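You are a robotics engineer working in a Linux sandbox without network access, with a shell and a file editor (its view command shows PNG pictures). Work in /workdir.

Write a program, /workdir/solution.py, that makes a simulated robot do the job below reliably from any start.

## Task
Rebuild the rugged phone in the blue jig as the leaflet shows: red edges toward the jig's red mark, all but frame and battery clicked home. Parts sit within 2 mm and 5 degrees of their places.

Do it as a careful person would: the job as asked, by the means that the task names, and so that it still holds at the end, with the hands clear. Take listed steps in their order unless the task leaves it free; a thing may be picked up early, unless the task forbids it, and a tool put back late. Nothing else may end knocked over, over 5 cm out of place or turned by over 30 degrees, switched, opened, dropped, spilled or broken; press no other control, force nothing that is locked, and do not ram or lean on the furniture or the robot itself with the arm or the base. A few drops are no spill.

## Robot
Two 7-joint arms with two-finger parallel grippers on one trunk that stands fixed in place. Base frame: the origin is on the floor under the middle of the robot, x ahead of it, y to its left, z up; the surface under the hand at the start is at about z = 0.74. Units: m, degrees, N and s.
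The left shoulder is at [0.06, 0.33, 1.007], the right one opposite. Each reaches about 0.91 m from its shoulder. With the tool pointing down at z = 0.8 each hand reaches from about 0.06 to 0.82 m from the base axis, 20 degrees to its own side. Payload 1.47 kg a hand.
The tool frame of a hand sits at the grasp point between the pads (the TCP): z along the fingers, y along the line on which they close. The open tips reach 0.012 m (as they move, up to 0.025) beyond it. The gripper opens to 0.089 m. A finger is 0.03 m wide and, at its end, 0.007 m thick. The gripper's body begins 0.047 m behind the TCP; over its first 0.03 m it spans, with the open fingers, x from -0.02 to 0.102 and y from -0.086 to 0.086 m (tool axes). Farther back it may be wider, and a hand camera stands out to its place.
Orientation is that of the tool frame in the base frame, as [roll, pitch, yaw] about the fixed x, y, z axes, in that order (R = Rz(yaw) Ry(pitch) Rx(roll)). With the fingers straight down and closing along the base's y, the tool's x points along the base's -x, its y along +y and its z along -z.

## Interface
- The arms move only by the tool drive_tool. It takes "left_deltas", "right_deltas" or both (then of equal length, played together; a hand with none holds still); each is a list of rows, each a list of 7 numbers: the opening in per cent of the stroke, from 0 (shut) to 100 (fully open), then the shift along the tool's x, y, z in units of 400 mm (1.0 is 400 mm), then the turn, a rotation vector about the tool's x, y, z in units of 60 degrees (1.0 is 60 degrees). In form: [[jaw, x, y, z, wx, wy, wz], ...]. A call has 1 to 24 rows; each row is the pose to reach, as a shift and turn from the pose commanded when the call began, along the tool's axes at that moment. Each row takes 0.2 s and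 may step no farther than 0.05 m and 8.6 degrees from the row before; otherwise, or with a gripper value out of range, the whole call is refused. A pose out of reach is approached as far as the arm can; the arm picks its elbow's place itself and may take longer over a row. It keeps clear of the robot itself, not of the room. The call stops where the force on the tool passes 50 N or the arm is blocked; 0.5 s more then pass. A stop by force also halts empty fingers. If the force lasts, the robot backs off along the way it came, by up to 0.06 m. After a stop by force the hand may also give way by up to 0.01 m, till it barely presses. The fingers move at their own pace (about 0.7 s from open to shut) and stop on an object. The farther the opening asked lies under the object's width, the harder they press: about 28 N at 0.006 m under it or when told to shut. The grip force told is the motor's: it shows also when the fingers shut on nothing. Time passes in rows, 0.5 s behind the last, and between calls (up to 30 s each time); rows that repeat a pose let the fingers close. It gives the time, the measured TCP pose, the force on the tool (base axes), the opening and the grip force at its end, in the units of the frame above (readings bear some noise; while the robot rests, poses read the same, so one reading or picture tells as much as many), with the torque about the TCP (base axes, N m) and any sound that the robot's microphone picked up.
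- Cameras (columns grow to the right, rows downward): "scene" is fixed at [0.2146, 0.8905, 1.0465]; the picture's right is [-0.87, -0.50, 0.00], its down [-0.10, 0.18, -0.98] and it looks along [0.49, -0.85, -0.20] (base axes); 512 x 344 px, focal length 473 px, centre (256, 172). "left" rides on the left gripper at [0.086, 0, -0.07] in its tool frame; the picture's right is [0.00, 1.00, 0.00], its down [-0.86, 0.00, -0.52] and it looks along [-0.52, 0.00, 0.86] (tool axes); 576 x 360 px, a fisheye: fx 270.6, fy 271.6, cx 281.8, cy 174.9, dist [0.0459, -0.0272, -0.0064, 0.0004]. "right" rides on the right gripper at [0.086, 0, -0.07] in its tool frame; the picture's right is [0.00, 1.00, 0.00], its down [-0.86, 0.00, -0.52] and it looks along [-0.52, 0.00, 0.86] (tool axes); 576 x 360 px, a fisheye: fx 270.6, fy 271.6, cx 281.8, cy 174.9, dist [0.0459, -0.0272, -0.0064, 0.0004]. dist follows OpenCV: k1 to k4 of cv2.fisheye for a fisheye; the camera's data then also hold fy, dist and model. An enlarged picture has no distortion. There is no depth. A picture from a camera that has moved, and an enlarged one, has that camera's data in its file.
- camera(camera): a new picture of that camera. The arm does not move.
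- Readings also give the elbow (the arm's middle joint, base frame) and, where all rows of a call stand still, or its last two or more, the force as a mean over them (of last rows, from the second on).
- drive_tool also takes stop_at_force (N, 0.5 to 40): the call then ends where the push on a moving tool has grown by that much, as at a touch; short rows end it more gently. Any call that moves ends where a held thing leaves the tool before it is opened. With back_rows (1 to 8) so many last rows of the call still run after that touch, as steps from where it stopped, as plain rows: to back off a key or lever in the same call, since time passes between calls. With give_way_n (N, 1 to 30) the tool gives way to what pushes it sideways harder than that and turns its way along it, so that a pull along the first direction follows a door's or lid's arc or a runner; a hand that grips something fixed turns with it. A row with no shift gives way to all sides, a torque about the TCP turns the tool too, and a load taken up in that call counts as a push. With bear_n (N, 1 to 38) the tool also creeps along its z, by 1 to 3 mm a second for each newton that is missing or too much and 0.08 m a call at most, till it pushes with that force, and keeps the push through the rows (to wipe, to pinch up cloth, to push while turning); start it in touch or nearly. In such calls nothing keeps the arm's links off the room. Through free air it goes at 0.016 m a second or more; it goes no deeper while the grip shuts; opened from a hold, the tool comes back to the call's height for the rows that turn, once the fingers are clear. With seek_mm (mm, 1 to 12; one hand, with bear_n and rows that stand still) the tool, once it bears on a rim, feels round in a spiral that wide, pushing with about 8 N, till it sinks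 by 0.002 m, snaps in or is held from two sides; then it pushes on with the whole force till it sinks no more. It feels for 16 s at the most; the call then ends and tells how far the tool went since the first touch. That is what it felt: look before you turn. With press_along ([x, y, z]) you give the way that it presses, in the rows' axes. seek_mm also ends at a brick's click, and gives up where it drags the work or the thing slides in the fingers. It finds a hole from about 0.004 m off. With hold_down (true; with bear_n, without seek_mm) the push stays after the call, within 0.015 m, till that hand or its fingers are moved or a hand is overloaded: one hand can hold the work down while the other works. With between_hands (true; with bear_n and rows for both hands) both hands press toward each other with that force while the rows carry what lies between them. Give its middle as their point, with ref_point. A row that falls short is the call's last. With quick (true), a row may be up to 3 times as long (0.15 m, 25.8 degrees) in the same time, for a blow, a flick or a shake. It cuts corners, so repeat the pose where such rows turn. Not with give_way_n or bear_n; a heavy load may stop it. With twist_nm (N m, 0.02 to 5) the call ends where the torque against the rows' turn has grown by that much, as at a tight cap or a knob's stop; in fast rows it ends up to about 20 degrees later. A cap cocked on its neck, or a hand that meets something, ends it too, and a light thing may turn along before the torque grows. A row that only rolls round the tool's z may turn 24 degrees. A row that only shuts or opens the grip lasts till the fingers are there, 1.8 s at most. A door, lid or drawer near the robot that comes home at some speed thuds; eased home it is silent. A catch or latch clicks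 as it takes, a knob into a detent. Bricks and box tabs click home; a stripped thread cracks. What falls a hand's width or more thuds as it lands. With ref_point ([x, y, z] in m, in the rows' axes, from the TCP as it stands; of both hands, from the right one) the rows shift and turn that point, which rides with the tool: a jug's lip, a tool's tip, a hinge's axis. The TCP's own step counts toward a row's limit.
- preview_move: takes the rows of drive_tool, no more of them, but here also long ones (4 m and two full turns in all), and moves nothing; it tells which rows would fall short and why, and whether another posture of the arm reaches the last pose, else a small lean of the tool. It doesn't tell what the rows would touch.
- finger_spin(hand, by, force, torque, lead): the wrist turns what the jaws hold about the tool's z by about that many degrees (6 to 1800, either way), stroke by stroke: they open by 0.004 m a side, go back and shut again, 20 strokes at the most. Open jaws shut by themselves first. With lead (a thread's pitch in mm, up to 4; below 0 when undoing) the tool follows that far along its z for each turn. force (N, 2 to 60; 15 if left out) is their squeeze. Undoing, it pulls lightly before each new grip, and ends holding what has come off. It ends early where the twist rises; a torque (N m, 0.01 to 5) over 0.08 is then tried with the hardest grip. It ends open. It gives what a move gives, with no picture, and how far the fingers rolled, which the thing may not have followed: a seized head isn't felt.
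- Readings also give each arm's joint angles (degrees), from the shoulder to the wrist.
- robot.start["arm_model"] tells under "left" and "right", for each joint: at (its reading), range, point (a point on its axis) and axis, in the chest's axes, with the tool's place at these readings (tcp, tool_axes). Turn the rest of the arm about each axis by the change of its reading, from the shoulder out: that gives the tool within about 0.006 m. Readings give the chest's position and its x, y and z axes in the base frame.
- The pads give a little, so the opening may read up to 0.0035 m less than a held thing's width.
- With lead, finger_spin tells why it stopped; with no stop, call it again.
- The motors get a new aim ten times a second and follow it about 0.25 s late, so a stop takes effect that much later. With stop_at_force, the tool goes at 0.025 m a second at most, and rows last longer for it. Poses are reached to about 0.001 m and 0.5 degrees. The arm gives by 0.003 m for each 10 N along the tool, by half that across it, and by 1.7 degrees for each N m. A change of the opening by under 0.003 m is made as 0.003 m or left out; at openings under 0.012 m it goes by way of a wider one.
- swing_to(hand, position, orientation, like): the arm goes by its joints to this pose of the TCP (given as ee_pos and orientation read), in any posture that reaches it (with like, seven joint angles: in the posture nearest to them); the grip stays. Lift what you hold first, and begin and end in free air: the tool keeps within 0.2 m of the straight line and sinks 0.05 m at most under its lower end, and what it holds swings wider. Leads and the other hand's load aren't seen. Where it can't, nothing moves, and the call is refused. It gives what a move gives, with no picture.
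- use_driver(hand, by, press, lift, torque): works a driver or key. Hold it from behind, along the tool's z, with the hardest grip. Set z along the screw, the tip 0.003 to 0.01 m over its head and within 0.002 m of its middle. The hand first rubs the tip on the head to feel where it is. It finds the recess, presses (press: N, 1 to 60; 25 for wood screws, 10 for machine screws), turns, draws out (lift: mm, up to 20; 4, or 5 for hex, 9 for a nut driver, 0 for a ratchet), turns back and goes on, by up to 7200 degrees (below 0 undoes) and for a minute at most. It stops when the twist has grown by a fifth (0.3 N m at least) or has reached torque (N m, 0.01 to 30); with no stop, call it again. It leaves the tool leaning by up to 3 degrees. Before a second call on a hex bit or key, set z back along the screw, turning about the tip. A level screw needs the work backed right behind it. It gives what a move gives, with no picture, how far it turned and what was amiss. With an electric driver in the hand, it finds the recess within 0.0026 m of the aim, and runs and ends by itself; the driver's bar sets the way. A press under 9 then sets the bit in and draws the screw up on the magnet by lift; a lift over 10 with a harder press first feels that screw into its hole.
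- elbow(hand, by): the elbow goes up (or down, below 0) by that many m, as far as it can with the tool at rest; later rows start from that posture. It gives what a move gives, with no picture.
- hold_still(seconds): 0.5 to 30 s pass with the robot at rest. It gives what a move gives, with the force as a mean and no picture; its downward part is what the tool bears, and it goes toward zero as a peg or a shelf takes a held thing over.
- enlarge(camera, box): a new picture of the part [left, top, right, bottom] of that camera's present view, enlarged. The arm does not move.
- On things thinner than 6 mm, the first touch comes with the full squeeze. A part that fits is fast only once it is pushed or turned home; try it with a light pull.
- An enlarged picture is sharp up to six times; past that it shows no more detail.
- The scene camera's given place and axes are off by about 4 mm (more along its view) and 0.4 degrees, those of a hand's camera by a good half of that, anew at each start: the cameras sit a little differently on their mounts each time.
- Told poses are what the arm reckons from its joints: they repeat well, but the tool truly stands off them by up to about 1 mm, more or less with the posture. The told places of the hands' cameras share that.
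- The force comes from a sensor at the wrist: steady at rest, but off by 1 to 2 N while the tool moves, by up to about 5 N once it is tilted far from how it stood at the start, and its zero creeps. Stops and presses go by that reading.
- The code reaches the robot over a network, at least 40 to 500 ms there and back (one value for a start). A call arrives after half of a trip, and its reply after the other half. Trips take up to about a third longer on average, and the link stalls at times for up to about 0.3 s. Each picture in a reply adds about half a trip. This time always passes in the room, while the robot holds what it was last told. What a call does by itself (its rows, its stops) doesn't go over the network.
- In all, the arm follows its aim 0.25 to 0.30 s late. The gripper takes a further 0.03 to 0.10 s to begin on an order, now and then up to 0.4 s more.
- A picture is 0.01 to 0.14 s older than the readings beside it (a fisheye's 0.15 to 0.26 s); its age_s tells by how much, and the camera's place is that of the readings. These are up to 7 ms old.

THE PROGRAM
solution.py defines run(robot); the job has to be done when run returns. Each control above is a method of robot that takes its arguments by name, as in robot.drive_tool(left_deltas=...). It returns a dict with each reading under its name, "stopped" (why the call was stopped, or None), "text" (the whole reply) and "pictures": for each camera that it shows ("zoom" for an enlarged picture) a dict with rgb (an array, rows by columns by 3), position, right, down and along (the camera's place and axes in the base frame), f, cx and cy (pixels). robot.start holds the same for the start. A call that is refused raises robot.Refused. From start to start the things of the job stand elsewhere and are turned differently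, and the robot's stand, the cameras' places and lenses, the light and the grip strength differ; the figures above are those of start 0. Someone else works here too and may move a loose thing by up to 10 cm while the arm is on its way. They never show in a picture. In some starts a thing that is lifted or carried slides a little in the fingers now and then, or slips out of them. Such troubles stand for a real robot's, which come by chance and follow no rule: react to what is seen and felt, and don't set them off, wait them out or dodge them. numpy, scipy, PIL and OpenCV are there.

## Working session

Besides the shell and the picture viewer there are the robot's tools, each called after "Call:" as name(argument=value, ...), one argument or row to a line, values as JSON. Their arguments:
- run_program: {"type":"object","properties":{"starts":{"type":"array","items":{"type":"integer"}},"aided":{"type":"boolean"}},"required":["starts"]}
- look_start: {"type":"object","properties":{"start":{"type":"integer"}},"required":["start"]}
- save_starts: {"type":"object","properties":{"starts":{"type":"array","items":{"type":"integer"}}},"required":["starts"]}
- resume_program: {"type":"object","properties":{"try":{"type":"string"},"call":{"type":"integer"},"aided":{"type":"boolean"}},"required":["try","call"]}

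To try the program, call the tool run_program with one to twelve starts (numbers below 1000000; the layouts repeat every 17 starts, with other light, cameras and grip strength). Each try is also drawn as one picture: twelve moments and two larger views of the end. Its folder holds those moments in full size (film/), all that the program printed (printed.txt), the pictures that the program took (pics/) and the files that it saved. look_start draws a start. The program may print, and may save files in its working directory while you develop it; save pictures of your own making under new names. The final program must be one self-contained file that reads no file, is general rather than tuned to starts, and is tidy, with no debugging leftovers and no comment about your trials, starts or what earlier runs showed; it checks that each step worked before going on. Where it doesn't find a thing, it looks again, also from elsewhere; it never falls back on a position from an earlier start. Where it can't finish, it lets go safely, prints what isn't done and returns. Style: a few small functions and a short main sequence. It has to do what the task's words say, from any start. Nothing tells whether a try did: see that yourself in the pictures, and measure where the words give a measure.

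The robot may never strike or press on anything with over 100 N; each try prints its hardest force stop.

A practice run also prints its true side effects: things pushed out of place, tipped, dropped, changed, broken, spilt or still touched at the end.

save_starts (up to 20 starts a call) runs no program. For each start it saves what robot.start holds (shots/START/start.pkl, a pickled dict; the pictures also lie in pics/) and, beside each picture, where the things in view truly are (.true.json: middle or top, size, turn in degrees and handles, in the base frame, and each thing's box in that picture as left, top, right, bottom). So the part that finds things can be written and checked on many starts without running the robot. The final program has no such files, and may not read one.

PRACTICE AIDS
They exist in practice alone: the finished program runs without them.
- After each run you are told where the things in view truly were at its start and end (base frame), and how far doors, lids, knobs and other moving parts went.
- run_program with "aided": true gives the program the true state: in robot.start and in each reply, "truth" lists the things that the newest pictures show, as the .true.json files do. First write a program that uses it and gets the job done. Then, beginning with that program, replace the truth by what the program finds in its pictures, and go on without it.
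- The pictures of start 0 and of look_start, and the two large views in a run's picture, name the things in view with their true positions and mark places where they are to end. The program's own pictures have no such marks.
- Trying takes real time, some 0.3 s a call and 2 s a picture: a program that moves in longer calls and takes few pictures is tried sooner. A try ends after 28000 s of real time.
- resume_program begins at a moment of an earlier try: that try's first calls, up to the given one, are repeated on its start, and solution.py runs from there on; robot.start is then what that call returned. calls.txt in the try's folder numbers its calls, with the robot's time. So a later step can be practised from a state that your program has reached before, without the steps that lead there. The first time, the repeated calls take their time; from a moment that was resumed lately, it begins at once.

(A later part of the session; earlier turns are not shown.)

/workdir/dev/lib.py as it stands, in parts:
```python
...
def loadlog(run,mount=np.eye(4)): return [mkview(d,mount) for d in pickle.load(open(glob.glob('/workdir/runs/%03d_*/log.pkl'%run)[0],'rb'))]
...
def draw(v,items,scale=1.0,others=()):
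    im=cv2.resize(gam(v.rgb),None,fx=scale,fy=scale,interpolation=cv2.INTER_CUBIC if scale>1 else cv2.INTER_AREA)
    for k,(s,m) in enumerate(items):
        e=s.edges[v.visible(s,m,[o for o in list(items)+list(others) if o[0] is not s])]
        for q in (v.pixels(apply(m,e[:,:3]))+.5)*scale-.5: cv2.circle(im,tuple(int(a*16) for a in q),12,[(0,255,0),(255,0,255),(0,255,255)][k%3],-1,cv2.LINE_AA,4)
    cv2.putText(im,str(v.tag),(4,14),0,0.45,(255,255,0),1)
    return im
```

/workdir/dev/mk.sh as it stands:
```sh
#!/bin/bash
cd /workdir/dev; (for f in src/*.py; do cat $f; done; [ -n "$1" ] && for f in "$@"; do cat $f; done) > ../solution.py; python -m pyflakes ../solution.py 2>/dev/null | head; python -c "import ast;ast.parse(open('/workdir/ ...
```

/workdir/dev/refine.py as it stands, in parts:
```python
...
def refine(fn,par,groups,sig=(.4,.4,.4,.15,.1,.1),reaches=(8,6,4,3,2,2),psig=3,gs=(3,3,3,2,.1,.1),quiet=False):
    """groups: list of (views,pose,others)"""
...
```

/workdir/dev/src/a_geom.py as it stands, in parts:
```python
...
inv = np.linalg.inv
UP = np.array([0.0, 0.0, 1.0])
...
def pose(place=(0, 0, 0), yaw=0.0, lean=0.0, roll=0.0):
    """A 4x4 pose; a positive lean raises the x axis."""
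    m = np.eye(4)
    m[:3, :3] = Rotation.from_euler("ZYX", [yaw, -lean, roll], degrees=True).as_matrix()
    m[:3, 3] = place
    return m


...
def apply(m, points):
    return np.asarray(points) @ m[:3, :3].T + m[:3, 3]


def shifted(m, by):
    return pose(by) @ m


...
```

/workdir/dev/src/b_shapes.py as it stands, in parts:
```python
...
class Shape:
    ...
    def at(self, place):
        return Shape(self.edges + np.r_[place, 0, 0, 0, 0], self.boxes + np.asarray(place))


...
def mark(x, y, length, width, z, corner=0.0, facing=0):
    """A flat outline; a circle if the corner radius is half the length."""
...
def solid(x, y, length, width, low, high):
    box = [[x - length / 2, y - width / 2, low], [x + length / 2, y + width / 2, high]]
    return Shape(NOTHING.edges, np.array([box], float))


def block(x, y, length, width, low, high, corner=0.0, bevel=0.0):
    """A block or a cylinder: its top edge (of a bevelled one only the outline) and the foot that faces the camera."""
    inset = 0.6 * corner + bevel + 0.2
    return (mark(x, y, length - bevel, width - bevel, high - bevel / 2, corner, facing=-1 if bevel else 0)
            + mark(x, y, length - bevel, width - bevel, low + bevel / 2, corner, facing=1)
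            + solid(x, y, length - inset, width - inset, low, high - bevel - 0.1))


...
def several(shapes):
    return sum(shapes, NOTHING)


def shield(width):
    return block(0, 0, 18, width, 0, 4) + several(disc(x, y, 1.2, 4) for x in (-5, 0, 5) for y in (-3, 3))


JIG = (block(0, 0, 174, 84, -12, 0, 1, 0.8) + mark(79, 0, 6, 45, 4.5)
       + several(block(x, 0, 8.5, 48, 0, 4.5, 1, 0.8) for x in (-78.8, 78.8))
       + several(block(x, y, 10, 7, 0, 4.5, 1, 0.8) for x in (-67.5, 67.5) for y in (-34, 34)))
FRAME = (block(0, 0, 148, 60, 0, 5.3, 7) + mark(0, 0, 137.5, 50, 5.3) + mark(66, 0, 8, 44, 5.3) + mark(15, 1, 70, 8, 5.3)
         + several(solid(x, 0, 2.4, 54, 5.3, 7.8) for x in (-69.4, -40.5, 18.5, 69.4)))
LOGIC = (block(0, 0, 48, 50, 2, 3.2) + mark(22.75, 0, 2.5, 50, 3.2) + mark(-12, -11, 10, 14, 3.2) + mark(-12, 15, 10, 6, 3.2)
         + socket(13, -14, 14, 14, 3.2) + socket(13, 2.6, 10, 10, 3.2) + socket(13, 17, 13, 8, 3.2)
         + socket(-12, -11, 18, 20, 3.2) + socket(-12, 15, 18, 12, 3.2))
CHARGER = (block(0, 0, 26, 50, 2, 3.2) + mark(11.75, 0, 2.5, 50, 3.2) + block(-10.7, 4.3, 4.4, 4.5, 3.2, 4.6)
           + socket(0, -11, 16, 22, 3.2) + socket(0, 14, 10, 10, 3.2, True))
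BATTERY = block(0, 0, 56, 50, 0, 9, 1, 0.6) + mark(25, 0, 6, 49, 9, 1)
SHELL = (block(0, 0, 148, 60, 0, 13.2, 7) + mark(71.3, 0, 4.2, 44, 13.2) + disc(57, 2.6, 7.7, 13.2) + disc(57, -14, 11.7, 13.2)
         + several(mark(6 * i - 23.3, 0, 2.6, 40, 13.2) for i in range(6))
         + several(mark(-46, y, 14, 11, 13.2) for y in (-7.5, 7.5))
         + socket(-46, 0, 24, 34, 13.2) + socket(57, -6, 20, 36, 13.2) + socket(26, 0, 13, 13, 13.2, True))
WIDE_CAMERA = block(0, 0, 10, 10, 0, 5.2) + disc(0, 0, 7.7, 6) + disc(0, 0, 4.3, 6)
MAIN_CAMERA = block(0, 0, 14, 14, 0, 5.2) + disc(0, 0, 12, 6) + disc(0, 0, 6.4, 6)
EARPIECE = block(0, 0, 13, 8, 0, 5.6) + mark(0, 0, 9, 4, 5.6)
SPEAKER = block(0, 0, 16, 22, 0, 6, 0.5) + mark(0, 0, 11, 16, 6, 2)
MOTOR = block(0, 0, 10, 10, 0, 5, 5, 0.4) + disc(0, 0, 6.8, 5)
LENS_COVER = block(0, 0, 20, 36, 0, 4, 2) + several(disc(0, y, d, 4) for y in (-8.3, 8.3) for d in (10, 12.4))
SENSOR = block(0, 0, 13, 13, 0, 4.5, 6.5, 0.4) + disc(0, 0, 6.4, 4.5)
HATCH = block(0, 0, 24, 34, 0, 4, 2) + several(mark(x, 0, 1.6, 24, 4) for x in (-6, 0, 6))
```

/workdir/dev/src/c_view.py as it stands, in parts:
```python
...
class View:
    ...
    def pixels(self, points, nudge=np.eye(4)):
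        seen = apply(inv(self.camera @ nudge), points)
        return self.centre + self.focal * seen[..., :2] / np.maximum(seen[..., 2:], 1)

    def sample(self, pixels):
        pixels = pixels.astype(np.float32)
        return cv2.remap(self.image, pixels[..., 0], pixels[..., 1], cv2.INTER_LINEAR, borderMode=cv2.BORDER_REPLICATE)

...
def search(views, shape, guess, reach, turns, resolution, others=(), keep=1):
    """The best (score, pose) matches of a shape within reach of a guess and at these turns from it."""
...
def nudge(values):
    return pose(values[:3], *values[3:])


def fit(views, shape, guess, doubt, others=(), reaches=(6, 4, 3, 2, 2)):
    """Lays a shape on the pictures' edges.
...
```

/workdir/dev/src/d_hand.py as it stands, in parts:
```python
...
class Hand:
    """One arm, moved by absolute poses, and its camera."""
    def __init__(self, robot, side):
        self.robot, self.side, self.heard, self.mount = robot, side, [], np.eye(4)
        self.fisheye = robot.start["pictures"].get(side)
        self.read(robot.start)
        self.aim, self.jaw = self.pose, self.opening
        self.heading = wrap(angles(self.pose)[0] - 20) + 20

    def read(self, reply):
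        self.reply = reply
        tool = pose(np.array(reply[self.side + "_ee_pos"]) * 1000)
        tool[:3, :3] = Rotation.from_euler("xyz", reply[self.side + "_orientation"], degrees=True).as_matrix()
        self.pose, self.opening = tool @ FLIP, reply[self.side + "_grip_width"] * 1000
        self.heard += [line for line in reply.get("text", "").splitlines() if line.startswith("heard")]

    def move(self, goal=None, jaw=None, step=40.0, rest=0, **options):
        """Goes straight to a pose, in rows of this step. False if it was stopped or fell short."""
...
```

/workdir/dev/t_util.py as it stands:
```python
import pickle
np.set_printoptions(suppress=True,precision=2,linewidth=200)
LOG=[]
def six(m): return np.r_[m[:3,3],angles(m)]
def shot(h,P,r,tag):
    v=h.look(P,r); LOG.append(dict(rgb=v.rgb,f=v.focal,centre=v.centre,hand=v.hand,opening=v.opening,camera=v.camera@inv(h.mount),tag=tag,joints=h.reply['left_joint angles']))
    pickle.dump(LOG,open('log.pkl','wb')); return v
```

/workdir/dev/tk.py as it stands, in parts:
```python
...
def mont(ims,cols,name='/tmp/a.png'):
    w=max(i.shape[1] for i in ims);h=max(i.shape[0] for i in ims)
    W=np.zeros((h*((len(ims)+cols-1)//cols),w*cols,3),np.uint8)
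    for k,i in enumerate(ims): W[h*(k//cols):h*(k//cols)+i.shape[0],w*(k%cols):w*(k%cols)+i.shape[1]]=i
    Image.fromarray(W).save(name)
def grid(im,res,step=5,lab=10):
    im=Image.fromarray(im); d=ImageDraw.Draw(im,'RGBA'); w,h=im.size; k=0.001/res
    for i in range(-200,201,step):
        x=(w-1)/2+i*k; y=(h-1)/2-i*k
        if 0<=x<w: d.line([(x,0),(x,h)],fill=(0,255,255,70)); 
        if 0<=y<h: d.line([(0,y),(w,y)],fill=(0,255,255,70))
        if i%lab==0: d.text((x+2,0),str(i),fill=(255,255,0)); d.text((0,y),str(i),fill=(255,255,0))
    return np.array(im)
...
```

View /tmp/a.png

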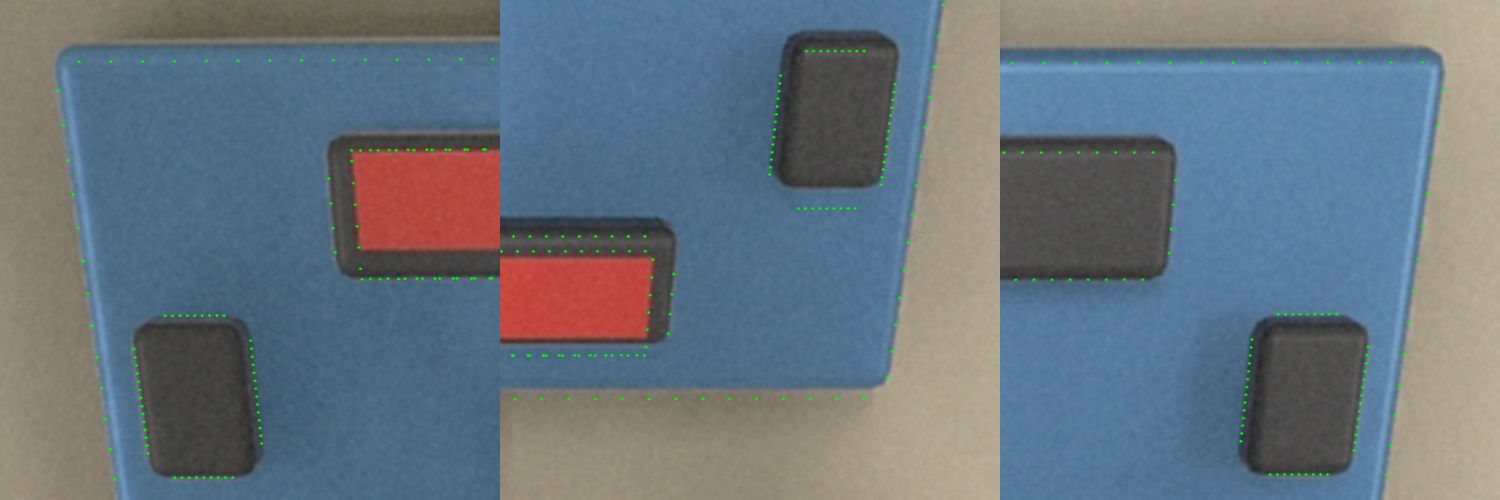

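```bash
cd /workdir/dev; cat > c3.py <<'EOF'
from refine import *
M=nudge([-0.9,-0.7,-2.0,0.02,0.1,-0.25])
V=loadlog(15,M)
def jig(L,W,pz,bu,bl,bw,bh,pu,pv,pl,pw,ph,ru,rl,rw,rz):
    return (block(0, 0, L, W, pz, 0, 1, 0.6) + mark(ru, 0, rl, rw, rz)
       + several(block(x, 0, bl, bw, 0, bh, 1, 0.6) for x in (-bu, bu))
       + several(block(x, y, pl, pw, 0, ph, 1, 0.6) for x in (-pu, pu) for y in (-pv, pv)))
par=dict(L=176,W=84,pz=-12,bu=78.6,bl=8.4,bw=48,bh=3,pu=67,pv=34.2,pl=10,pw=7.7,ph=3,ru=78.6,rl=5,rw=44.2,rz=3.1)
G=[]
for v in V[0:4]+V[8:16]:
    q,m=search([v],jig(**par),pose((524.5,211,752),90.1),3,[0],0.25)[0]; print(round(q,2),six(m)); G.append(([v],m,()))
S,ms=refine(jig,par,G,sig=(.01,)*6,gs=(1,1,.3,.3,.05,.05),reaches=(8,6,4,3,3,2,2,2))
ims=[]
for i in (8,10,9,11):
    im=draw(V[i],[(S,ms[i-4])],2.6); m=ms[i-4]; s=1 if i in (8,10) else -1
    c=(V[i].pixels(apply(m,[s*76,30,0]))*2.6).astype(int); x0=np.clip(c[0]-250,0,1497-500); y0=np.clip(c[1]-250,0,1497-500); ims.append(im[y0:y0+500,x0:x0+500])
mont(ims[:3],3)
EOF
time python c3.py
```

```text
0.6 [524.25 211.   752.    90.1   -0.     0.  ]
0.7 [524.25 211.5  752.    90.1   -0.     0.  ]
0.63 [524.75 211.25 752.    90.1   -0.     0.  ]
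0.63 [524.   210.25 752.    90.1   -0.     0.  ]
0.64 [525.   211.75 752.    90.1   -0.     0.  ]
0.66 [524.  210.5 752.   90.1  -0.    0. ]
0.58 [524.25 209.75 752.    90.1   -0.     0.  ]
0.64 [524.5 212.  752.   90.1  -0.    0. ]
0.65 [524.75 211.5  752.    90.1   -0.     0.  ]
0.68 [524.25 211.75 752.    90.1   -0.     0.  ]
0.6 [525.5  210.75 752.    90.1   -0.     0.  ]
0.57 [525.75 210.5  752.    90.1   -0.     0.  ]
{'L': 176.01, 'W': 83.36, 'pz': -13.54, 'bu': 78.51, 'bl': 8.02, 'bw': 47.79, 'bh': 5.14, 'pu': 67.16, 'pv': 34.17, 'pl': 10.38, 'pw': 7.75, 'ph': 4.01, 'ru': 79.35, 'rl': 5.72, 'rw': 44.07, 'rz': 4.89} share 0.97 mad 0.25
  group [524.31 210.92 752.15  90.12  -0.01  -0.06]
  group [524.32 211.49 751.79  90.06  -0.01   0.01]
  group [524.43 211.14 751.32  90.04   0.01   0.08]
  group [524.09 210.41 751.57  90.01   0.03   0.01]
  group [524.85 211.69 751.92  90.05  -0.01   0.01]
  group [524.15 210.29 751.36  90.05   0.03   0.  ]
  group [524.   209.77 751.33  90.    -0.02   0.  ]
  group [524.78 212.09 751.78  90.08   0.     0.  ]
  group [524.65 211.57 752.58  90.06  -0.08   0.01]
  group [524.15 211.56 751.85  90.05  -0.05   0.01]
  group [525.45 210.94 753.16  89.99  -0.1   -0.  ]
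  group [525.61 210.54 753.43  89.92  -0.11  -0.01]
real	0m4.900s
user	0m5.857s
sys	0m0.408s
```

View /tmp/a.png

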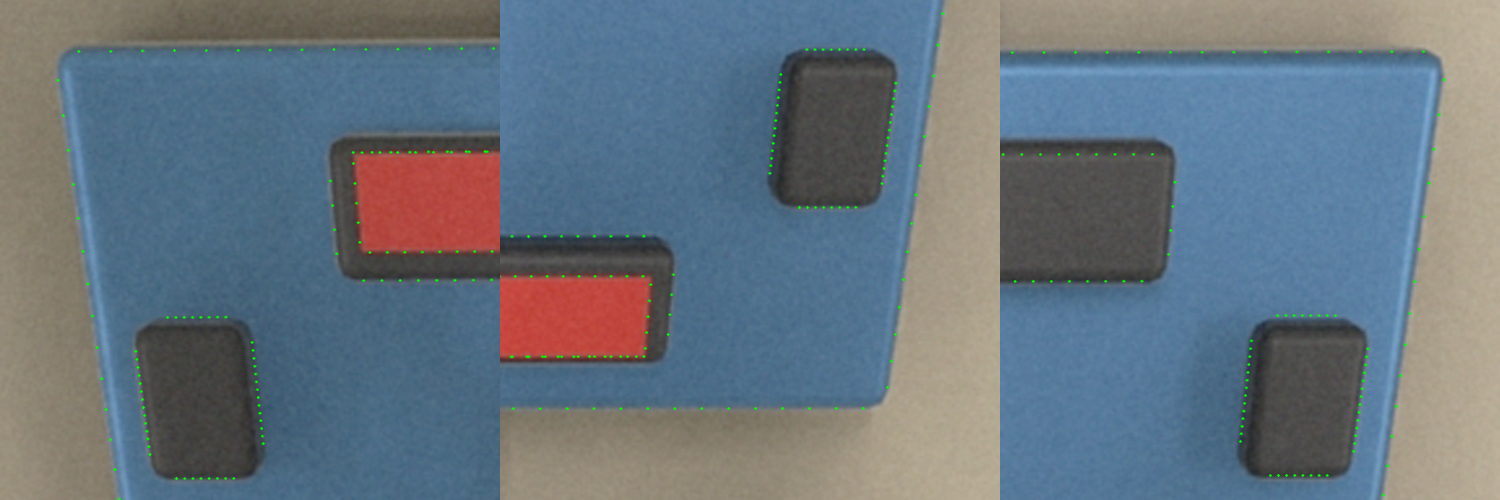

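```bash
cd /workdir/dev; cat > c3.py <<'EOF'
from refine import *
def jig(L,W,pz,bu,bl,bw,bh,pu,pv,pl,pw,ph,ru,rl,rw,rz):
    return (block(0, 0, L, W, pz, 0, 1, 0.6) + mark(ru, 0, rl, rw, rz)
       + several(block(x, 0, bl, bw, 0, bh, 1, 0.6) for x in (-bu, bu))
       + several(block(x, y, pl, pw, 0, ph, 1, 0.6) for x in (-pu, pu) for y in (-pv, pv)))
par=dict(L=176,W=83.5,pz=-12,bu=79.2,bl=9.4,bw=48,bh=4.5,pu=67.1,pv=34.2,pl=10.2,pw=7.7,ph=4.2,ru=79.3,rl=5.8,rw=44.1,rz=4.6)
V=loadlog(15)
m,q,M=fit(V[:4],jig(**par),pose((524.5,211,752),90.1),[5,5,.01,2,.01,.01,2,2,2,.3,.3,.3],reaches=(14,12,10,8,6,4,3,2,2)); print(six(m),q,six(M))
m2,q,M2=fit(V[4:8],FRAME,pose((636,183.4,739.6),87),[5,5,.01,2,.01,.01,2,2,2,.3,.3,.3],reaches=(14,12,10,8,6,4,3,2,2)); print(six(m2),q,six(M2))
V=loadlog(15,M)
G=[]
for v in V[0:4]+V[8:16]:
    q,m=search([v],jig(**par),pose((524.5,211,752),90.1),3,[0],0.25)[0]; G.append(([v],m,()))
S,ms=refine(jig,par,G,sig=(.01,)*6,gs=(1,1,.3,.3,.05,.05),reaches=(8,6,4,3,3,2,2,2))
EOF
time python c3.py
```

```text
[524.27 211.24 752.    90.11  -0.     0.  ] 0.7741935483870968 [-1.6   0.38 -2.46  0.03 -0.07 -0.09]
[635.91 183.38 739.6   86.95  -0.     0.  ] 0.9034627492130115 [-0.73 -0.58 -2.29  0.02  0.15 -0.21]
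{'L': 176.6, 'W': 83.76, 'pz': -13.7, 'bu': 79.14, 'bl': 8.82, 'bw': 48.3, 'bh': 4.31, 'pu': 67.4, 'pv': 34.34, 'pl': 10.43, 'pw': 7.78, 'ph': 4.03, 'ru': 79.65, 'rl': 5.75, 'rw': 44.27, 'rz': 4.97} share 0.97 mad 0.20
  group [524.94 210.88 752.    90.14  -0.    -0.04]
  group [524.22 210.93 751.72  90.14   0.     0.  ]
  group [523.79 211.21 751.17  90.08   0.     0.07]
  group [524.2  210.98 751.44  90.08   0.     0.01]
  group [524.68 211.07 752.07  90.11  -0.     0.01]
  group [524.3  210.89 751.45  90.13   0.02   0.  ]
  group [524.31 209.91 751.46  90.05  -0.02   0.01]
  group [524.5  211.91 751.95  90.11   0.     0.  ]
  group [524.48 210.96 752.61  90.13  -0.07  -0.  ]
  group [523.98 210.95 751.86  90.12  -0.04   0.01]
  group [525.31 210.32 753.22  90.07  -0.09  -0.01]
  group [525.45 209.93 753.48  90.    -0.1   -0.01]
real	0m5.251s
user	0m6.360s
sys	0m0.181s
```

```bash
cd /workdir/dev; python - <<'EOF'
s=open('src/b_shapes.py').read()
i=s.index('JIG = '); j=s.index('LOGIC = ')
s=s[:i]+'''JIG = (block(0, 0, 176.4, 83.7, -12.7, 0, 1, 0.6) + mark(79.5, 0, 5.8, 44.2, 4.8)
       + several(block(x, 0, 9.2, 48.2, 0, 4.5, 1, 0.6) for x in (-79.3, 79.3))
       + several(block(x, y, 10.4, 7.8, 0, 4.1, 1, 0.6) for x in (-67.3, 67.3) for y in (-34.3, 34.3)))
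FRAME = (block(0, 0, 148.6, 60.6, -0.2, 5.1, 7, 0.6) + mark(0, 0, 137.5, 50.2, 5.5) + mark(66, 0, 8, 44, 5.5)
         + mark(15, 1, 70, 8, 5.5) + several(solid(x, 0, 2.6, 54, 5, 8.2) for x in (-69.4, -40.5, 18.5, 69.4)))
'''+s[j:]
open('src/b_shapes.py','w').write(s)
EOF
cat > c4.py <<'EOF'
from refine import *
M=nudge([-1.1,-0.1,-2.4,0.02,0.05,-0.15])
A=loadlog(12,M); B=loadlog(13,M); C=loadlog(10,M); E=loadlog(11,M)
W0=pose((524.6,211.1,752),90.1)
def init(vs,S,oth=()):
    G=[]
    for v in vs:
        q,m=search([v],S,W0,3,[0],0.15)[0]; G.append(([v],m,oth))
    return G
f=lambda zl=6.3,ul=44,zc=6.3,uc=-55: FRAME+LOGIC.at((ul,0,zl))+CHARGER.at((uc,0,zc))
par=dict(zl=6.3,ul=44,zc=6.3,uc=-55)
S,ms=refine(f,par,init([A[0],C[2],E[5],A[13]],f(**par)),sig=(.01,)*6,gs=(1,1,1,.3,.2,.2),reaches=(6,4,3,3,2,2,2))
def g(zl,zw,zm,ze,zls,zss,zs,zmo):
    return (FRAME+LOGIC.at((44,0,zl))+CHARGER.at((-55,0,zl))+WIDE_CAMERA.at((57,2.6,zw))+MAIN_CAMERA.at((57,-14,zm))+EARPIECE.at((57,17,ze))
      +shield(20).at((32,-11,zls))+shield(12).at((32,15,zss))+SPEAKER.at((-55,-11,zs))+MOTOR.at((-55,14,zmo)))
par=dict(zl=6.3,**{k:10 for k in 'zw zm ze zls zss zs zmo'.split()})
vs=[A[1],A[4],A[7],A[10],A[13]]
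S,ms=refine(g,par,init(vs,g(**par)),sig=(.01,)*6,gs=(1,1,1,.3,.2,.2),reaches=(8,6,4,3,3,2,2,2))
ims=[draw(v,[(S,m)],1.3) for v,m in zip(vs,ms)]
def h(zs,zl,zse,zh): return FRAME+SHELL.at((0,0,zs))+LENS_COVER.at((57,-6,zl))+SENSOR.at((26,0,zse))+HATCH.at((-46,0,zh))
par=dict(zs=6.3,zl=20.3,zse=20.3,zh=20.3); vs=[B[6],B[9],B[12]]
S,ms=refine(h,par,init(vs,h(**par)),sig=(.01,)*6,gs=(1,1,1,.3,.2,.2),reaches=(8,6,4,3,3,2,2,2))
mont([ims[2],ims[4]],2)
EOF
time python c4.py
```

```text
{'zl': 6.98, 'ul': 44.48, 'zc': 5.45, 'uc': -56.27} share 0.81 mad 0.40
  group [525.64 212.49 753.56  90.12  -0.38  -0.01]
  group [525.2  212.24 752.93  90.13   0.61  -0.04]
  group [524.53 210.8  752.99  90.26  -0.27   0.09]
  group [524.8  211.83 753.24  90.04  -0.13   0.05]
{'zl': 7.23, 'zw': 11.35, 'zm': 10.95, 'ze': 10.58, 'zls': 10.72, 'zss': 10.71, 'zs': 10.56, 'zmo': 10.98} share 0.72 mad 0.45
  group [525.32 211.56 752.56  90.05   0.27   0.16]
  group [525.33 211.76 752.73  90.06  -0.13   0.05]
  group [525.19 211.64 753.23  90.1   -0.29   0.25]
  group [525.56 212.24 753.22  90.17   0.07  -0.11]
  group [524.78 211.37 752.81  90.1   -0.03   0.06]
{'zs': 6.34, 'zl': 20.19, 'zse': 19.71, 'zh': 19.98} share 0.83 mad 0.30
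  group [525.55 210.99 753.88  89.94  -0.47   0.02]
  group [525.51 211.06 753.95  89.99  -0.37   0.01]
  group [525.58 210.75 753.46  90.05  -0.32   0.04]
real	0m6.622s
user	0m7.590s
sys	0m0.755s
```

View /tmp/a.png

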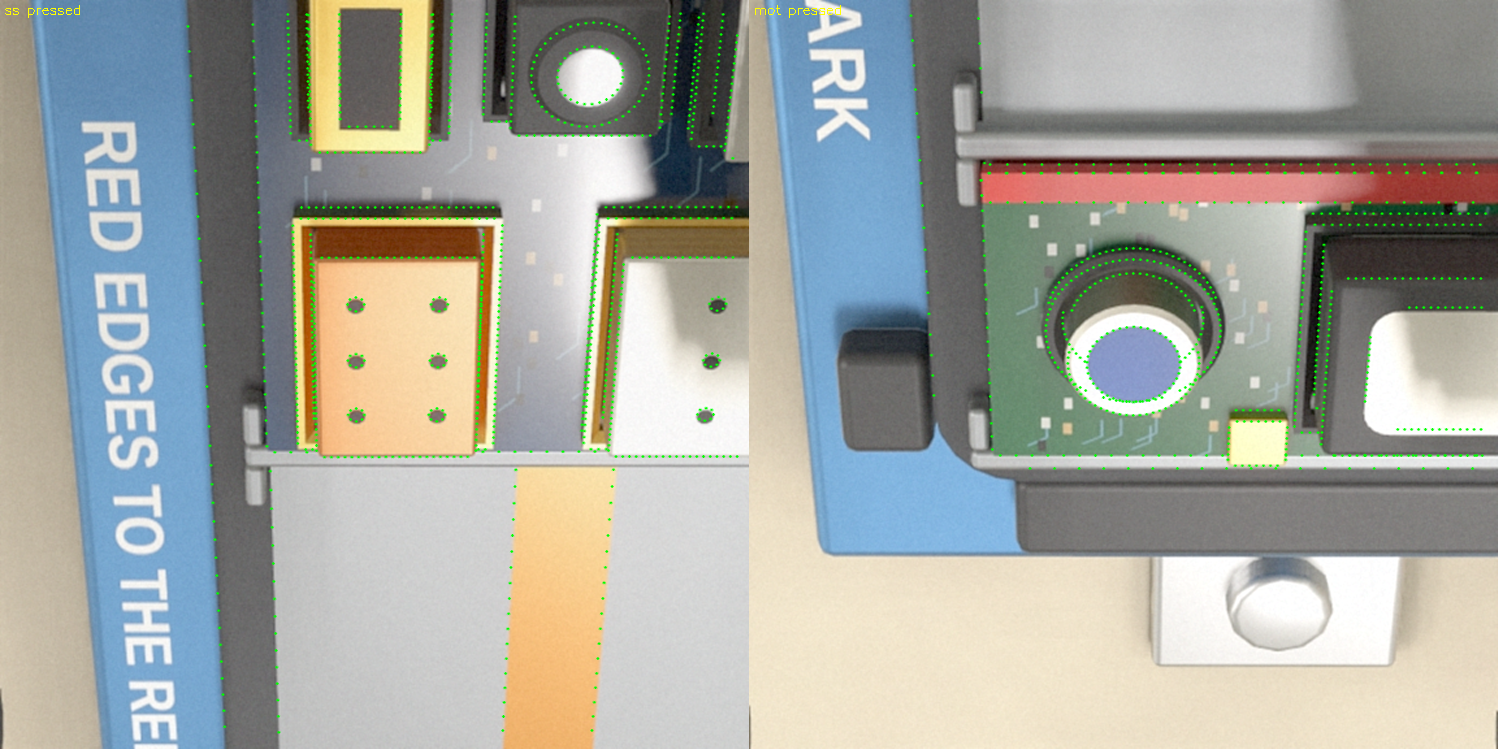

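```bash
cd /workdir/dev; sed -i 's/self.fisheye = robot.start\["pictures"\].get(side)/self.fisheye = robot.camera(camera=side)["pictures"][side]/' src/d_hand.py; cat > t_geo.py <<'EOF'
def run(robot):
    h=Hand(robot,'left')
    h.move(shifted(h.aim,UP*30),jaw=89)
    for u,hds in ((48,(180,90,0,-90)),(-48,(-90,0,90,180))):
        P=np.array((524.6,211.1+u,764))
        for hd in hds:
            h.move(pose(P,hd)@pose((-25,0,58)),rest=4); shot(h,P,42,'geo %d %d'%(u,hd))
EOF
./mk.sh t_util.py t_geo.py; grep -n "enlarge" ../runs/012_start13/calls.txt | tail -4
```

```text
240:240 373.6 s enlarge
251:251 390.2 s enlarge
263:263 408.3 s enlarge
267:267 413.6 s enlarge
```

Call:
resume_program(
  try="011_start13",
  call=44,
)

```text
start 13: the program ran to its end; ended at 100 s after 18 calls; force stops 0; side effects: none; picture: runs/016_start13/film.png
truly, at the start (base frame, m): screen frame middle [0.636, 0.182, 0.744], turned -93.0 degrees; thick battery middle [0.616, 0.034, 0.755], turned -89.0 degrees; logic board middle [0.441, 0.03, 0.753], turned -89.0 degrees; charging board middle [0.526, 0.032, 0.753], turned -89.0 degrees; main camera middle [0.491, 0.395, 0.754], turned -83.0 degrees; wide camera middle [0.497, 0.344, 0.754], turned -83.0 degrees; earpiece middle [0.546, 0.403, 0.754], turned -83.0 degrees; large shield middle [0.553, 0.351, 0.753], turned -83.0 degrees; small shield middle [0.602, 0.41, 0.753], turned -83.0 degrees; loudspeaker middle [0.609, 0.358, 0.754], turned -83.0 degrees; vibration motor middle [0.657, 0.417, 0.754], turned -83.0 degrees; back shell middle [0.732, 0.2, 0.747], turned -92.0 degrees; lens cover middle [0.664, 0.365, 0.753], turned -83.0 degrees; finger sensor middle [0.713, 0.424, 0.753],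 turned -83.0 degrees; card hatch middle [0.72, 0.372, 0.753], turned -83.0 degrees; microscope head middle [0.564, -0.085, 0.8], turned -90.0 degrees
truly, at the end (base frame, m): screen frame middle [0.525, 0.21, 0.756], turned -90.0 degrees; thick battery middle [0.616, 0.034, 0.755], turned -89.0 degrees; logic board middle [0.525, 0.254, 0.761], turned -90.0 degrees; charging board middle [0.526, 0.032, 0.753], turned -89.0 degrees; main camera middle [0.491, 0.395, 0.754], turned -83.0 degrees; wide camera middle [0.497, 0.344, 0.754], turned -83.0 degrees; earpiece middle [0.546, 0.403, 0.754], turned -83.0 degrees; large shield middle [0.553, 0.351, 0.753], turned -83.0 degrees; small shield middle [0.602, 0.41, 0.753], turned -83.0 degrees; loudspeaker middle [0.609, 0.358, 0.754], turned -83.0 degrees; vibration motor middle [0.657, 0.417, 0.754], turned -83.0 degrees; back shell middle [0.732, 0.2, 0.747], turned -92.0 degrees; lens cover middle [0.664, 0.365, 0.753], turned -83.0 degrees; finger sensor middle [0.713, 0.424, 0.753], turned -83.0 degrees; card hatch middle [0.72, 0.372, 0.753], turned -83.0 degrees; narrow parts board middle [0.531, 0.032, 0.745], turned -89.0 degrees
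```

Call:
resume_program(
  try="012_start13",
  call=267,
)

```text
start 13: the program ran to its end; ended at 446 s after 18 calls; force stops 0; side effects: none; picture: runs/017_start13/film.png
truly, at the start (base frame, m): screen frame middle [0.636, 0.182, 0.744], turned -93.0 degrees; thick battery middle [0.616, 0.034, 0.755], turned -89.0 degrees; logic board middle [0.441, 0.03, 0.753], turned -89.0 degrees; charging board middle [0.526, 0.032, 0.753], turned -89.0 degrees; main camera middle [0.491, 0.395, 0.754], turned -83.0 degrees; wide camera middle [0.497, 0.344, 0.754], turned -83.0 degrees; earpiece middle [0.546, 0.403, 0.754], turned -83.0 degrees; large shield middle [0.553, 0.351, 0.753], turned -83.0 degrees; small shield middle [0.602, 0.41, 0.753], turned -83.0 degrees; loudspeaker middle [0.609, 0.358, 0.754], turned -83.0 degrees; vibration motor middle [0.657, 0.417, 0.754], turned -83.0 degrees; back shell middle [0.732, 0.2, 0.747], turned -92.0 degrees; lens cover middle [0.664, 0.365, 0.753], turned -83.0 degrees; finger sensor middle [0.713, 0.424, 0.753], turned -83.0 degrees; card hatch middle [0.72, 0.372, 0.753], turned -83.0 degrees; microscope head middle [0.564, -0.085, 0.8], turned -90.0 degrees
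truly, at the end (base frame, m): screen frame middle [0.525, 0.21, 0.756], turned -90.0 degrees; thick battery middle [0.525, 0.199, 0.762], turned -90.0 degrees; logic board middle [0.525, 0.254, 0.761], turned -90.0 degrees; charging board middle [0.525, 0.155, 0.761], turned -90.0 degrees; main camera middle [0.539, 0.267, 0.765], turned -90.0 degrees; wide camera middle [0.522, 0.267, 0.765], turned -90.0 degrees; earpiece middle [0.508, 0.267, 0.765], turned -90.0 degrees; large shield middle [0.536, 0.242, 0.764], turned -90.0 degrees; small shield middle [0.51, 0.242, 0.764], turned -90.0 degrees; loudspeaker middle [0.536, 0.155, 0.765], turned -90.0 degrees; vibration motor middle [0.511, 0.155, 0.764], turned -90.0 degrees; back shell middle [0.732, 0.2, 0.747], turned -92.0 degrees; lens cover middle [0.664, 0.365, 0.753], turned -83.0 degrees; finger sensor middle [0.713, 0.424, 0.753], turned -83.0 degrees; card hatch middle [0.72, 0.372, 0.753], turned -83.0 degrees; narrow parts board middle [0.531, 0.032, 0.745], turned -89.0 degrees
```

Call:
resume_program(
  try="013_start13",
  call=385,
)

```text
start 13: the program ran to its end; ended at 642 s after 18 calls; force stops 0; side effects: none; picture: runs/018_start13/film.png
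truly, at the start (base frame, m): screen frame middle [0.636, 0.182, 0.744], turned -93.0 degrees; thick battery middle [0.616, 0.034, 0.755], turned -89.0 degrees; logic board middle [0.441, 0.03, 0.753], turned -89.0 degrees; charging board middle [0.526, 0.032, 0.753], turned -89.0 degrees; main camera middle [0.491, 0.395, 0.754], turned -83.0 degrees; wide camera middle [0.497, 0.344, 0.754], turned -83.0 degrees; earpiece middle [0.546, 0.403, 0.754], turned -83.0 degrees; large shield middle [0.553, 0.351, 0.753], turned -83.0 degrees; small shield middle [0.602, 0.41, 0.753], turned -83.0 degrees; loudspeaker middle [0.609, 0.358, 0.754], turned -83.0 degrees; vibration motor middle [0.657, 0.417, 0.754], turned -83.0 degrees; back shell middle [0.732, 0.2, 0.747], turned -92.0 degrees; lens cover middle [0.664, 0.365, 0.753], turned -83.0 degrees; finger sensor middle [0.713, 0.424, 0.753], turned -83.0 degrees; card hatch middle [0.72, 0.372, 0.753], turned -83.0 degrees; microscope head middle [0.564, -0.085, 0.8], turned -90.0 degrees
truly, at the end (base frame, m): screen frame middle [0.525, 0.21, 0.756], turned -90.0 degrees; main camera middle [0.539, 0.267, 0.765], turned -90.0 degrees; wide camera middle [0.523, 0.267, 0.765], turned -90.0 degrees; back shell middle [0.525, 0.21, 0.765], turned -90.0 degrees; lens cover middle [0.585, 0.3, 0.742], turned -129.0 degrees; finger sensor middle [0.721, 0.425, 0.75], turned -82.0 degrees; card hatch middle [0.724, 0.373, 0.753], turned -83.0 degrees; narrow parts board middle [0.531, 0.032, 0.745], turned -89.0 degrees; long parts board middle [0.605, 0.384, 0.745], turned -83.0 degrees; microscope head middle [0.564, -0.085, 0.8], turned -90.0 degrees; eyepiece middle [0.34, -0.274, 0.765], turned -90.0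 degrees; eyepiece middle [0.34, -0.334, 0.765], turned -90.0 degrees; pillar middle [0.72, -0.09, 0.837], turned -90.0 degrees; stage clip middle [0.324, -0.216, 0.759], turned -180.0 degrees; pillar rest middle [0.72, -0.09, 0.75], turned -90.0 degrees; pillar cap middle [0.255, -0.32, 0.748], turned -90.0 degrees
```

View /workdir/runs/018_start13/film.png

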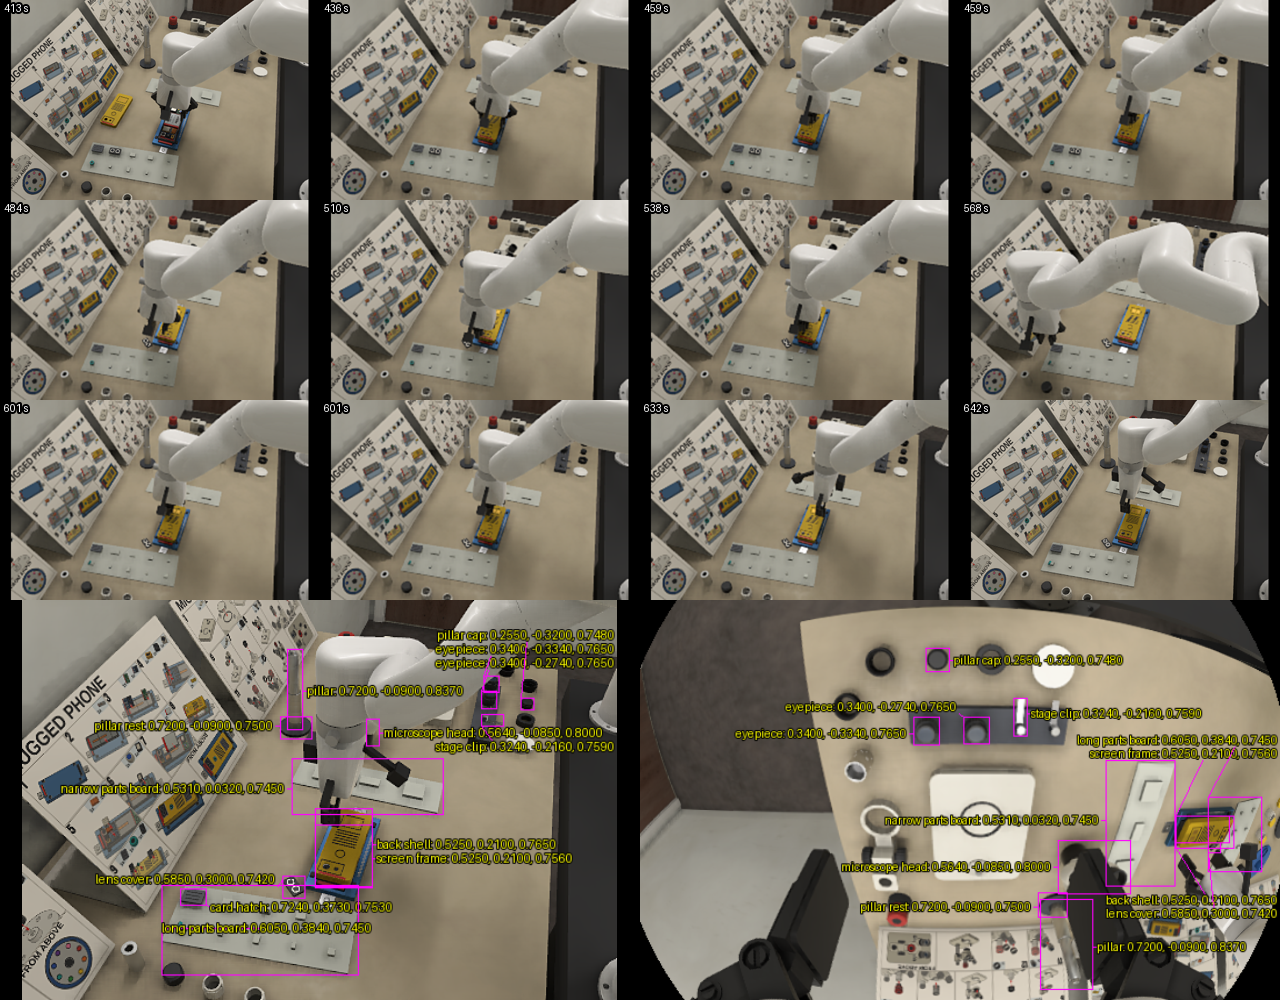

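```bash
cd /workdir/dev; cat > c5.py <<'EOF'
from refine import *
M=nudge([-1.1,-0.1,-2.4,0.02,0.05,-0.15])
A=loadlog(16,M); B=loadlog(17,M); C=loadlog(18,M)
W0=pose((524.6,211.1,752),90.1)
def init(vs,S,oth=()):
    G=[]
    for v in vs:
        q,m=search([v],S,W0,3,[0],0.15)[0]; G.append(([v],m,oth))
    return G
kw=dict(sig=(.01,)*6,gs=(1,1,.6,.3,.15,.15),reaches=(8,6,4,3,3,2,2,2),quiet=True)
def fr(**k): return FRAME
f=lambda zl,ul,vl: FRAME+LOGIC.at((ul,vl,zl))
par=dict(zl=6.6,ul=44,vl=0)
S,ms=refine(f,par,init(A,f(**par)),**kw); print(np.array([six(m) for m in ms]))
def rib(u,w,z,zf): return mark(u,0,w,49,z)
ims=[]
for i,u in ((3,70),(0,70),(7,-40),(4,-69),(5,-69),(6,-69)):
    r=0.04; g=np.dstack([*np.meshgrid(np.arange(-190,190)*r+u,-np.arange(-190,190)*r+24*(1 if i in(0,7) else -1)),np.full((380,380),8.0)])
    ims.append(grid(np.clip(A[i].sample(A[i].pixels(apply(ms[i],g))),0,255).astype(np.uint8),r/1000,1,2)); print(i,u,apply(inv(ms[i]),A[i].camera[:3,3]))
def g(zl,zc,uc,zw,zm,ze,zls,zss,zs,zmo,zb,ub,vb):
    return (FRAME+LOGIC.at((44,0,zl))+CHARGER.at((uc,0,zc))+WIDE_CAMERA.at((57,2.6,zw))+MAIN_CAMERA.at((57,-14,zm))+EARPIECE.at((57,17,ze))
      +shield(20).at((32,-11,zls))+shield(12).at((32,15,zss))+SPEAKER.at((uc,-11,zs))+MOTOR.at((uc,14,zmo))+BATTERY.at((ub,vb,zb)))
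par=dict(zl=6.6,zc=6.6,uc=-55,**{k:10 for k in 'zw zm ze zls zss zs zmo'.split()},zb=5.5,ub=-11,vb=0)
S,ms=refine(g,par,init(B,g(**par)),**kw); print(np.array([six(m) for m in ms]))
im2=[draw(v,[(S,m)],1.3) for v,m in zip(B,ms)]
h=lambda zs: FRAME+JIG+SHELL.at((0,0,zs))
S,ms=refine(h,dict(zs=6.3),init(C,h(6.3)),**kw)
mont(ims,3); mont([im2[1],im2[4]],2,'/tmp/b.png')
EOF
time python c5.py
```

```text
{'zl': 5.9, 'ul': 44.05, 'vl': 0.01} share 0.93 mad 0.26
[[524.74 210.09 754.33  90.1   -0.19  -0.25]
 [525.54 211.11 754.63  90.07  -0.47   0.06]
 [526.13 210.52 754.09  90.03  -0.1    0.28]
 [525.4  209.78 753.92  90.08   0.2   -0.03]
 [525.59 211.81 753.99  90.08   0.01   0.  ]
 [526.12 210.97 753.72  90.09  -0.09   0.16]
 [525.37 212.99 753.49  90.07  -0.12   0.02]
 [524.7  210.23 753.79  90.12  -0.12  -0.14]]
3 70 [-12.2   -0.95 140.93]
0 70 [ 46.57  60.97 140.69]
7 -40 [-48.19  61.38 141.17]
4 -69 [-110.9    -0.66  141.64]
5 -69 [-47.18 -60.45 141.28]
6 -69 [ 11.86   1.21 141.23]
{'zl': 5.91, 'zc': 5.84, 'uc': -54.93, 'zw': 10.04, 'zm': 9.64, 'ze': 9.48, 'zls': 9.6, 'zss': 9.55, 'zs': 9.47, 'zmo': 9.58, 'zb': 5.7, 'ub': -10.81, 'vb': -0.03} share 0.84 mad 0.38
[[524.4  209.82 753.95  90.1   -0.14  -0.38]
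 [525.02 210.92 754.22  90.11  -0.12   0.08]
 [525.59 210.25 753.72  90.09   0.06   0.35]
 [524.96 209.53 753.78  90.14   0.18  -0.09]
 [525.27 209.52 753.96  90.12   0.01  -0.06]
 [525.83 210.35 754.05  90.17  -0.03   0.2 ]
 [524.91 210.88 753.46  90.19  -0.36   0.05]
 [524.29 209.79 753.85  90.08  -0.08  -0.17]]
{'zs': 5.43} share 0.82 mad 0.27
real	0m15.687s
user	0m17.054s
sys	0m1.638s
```

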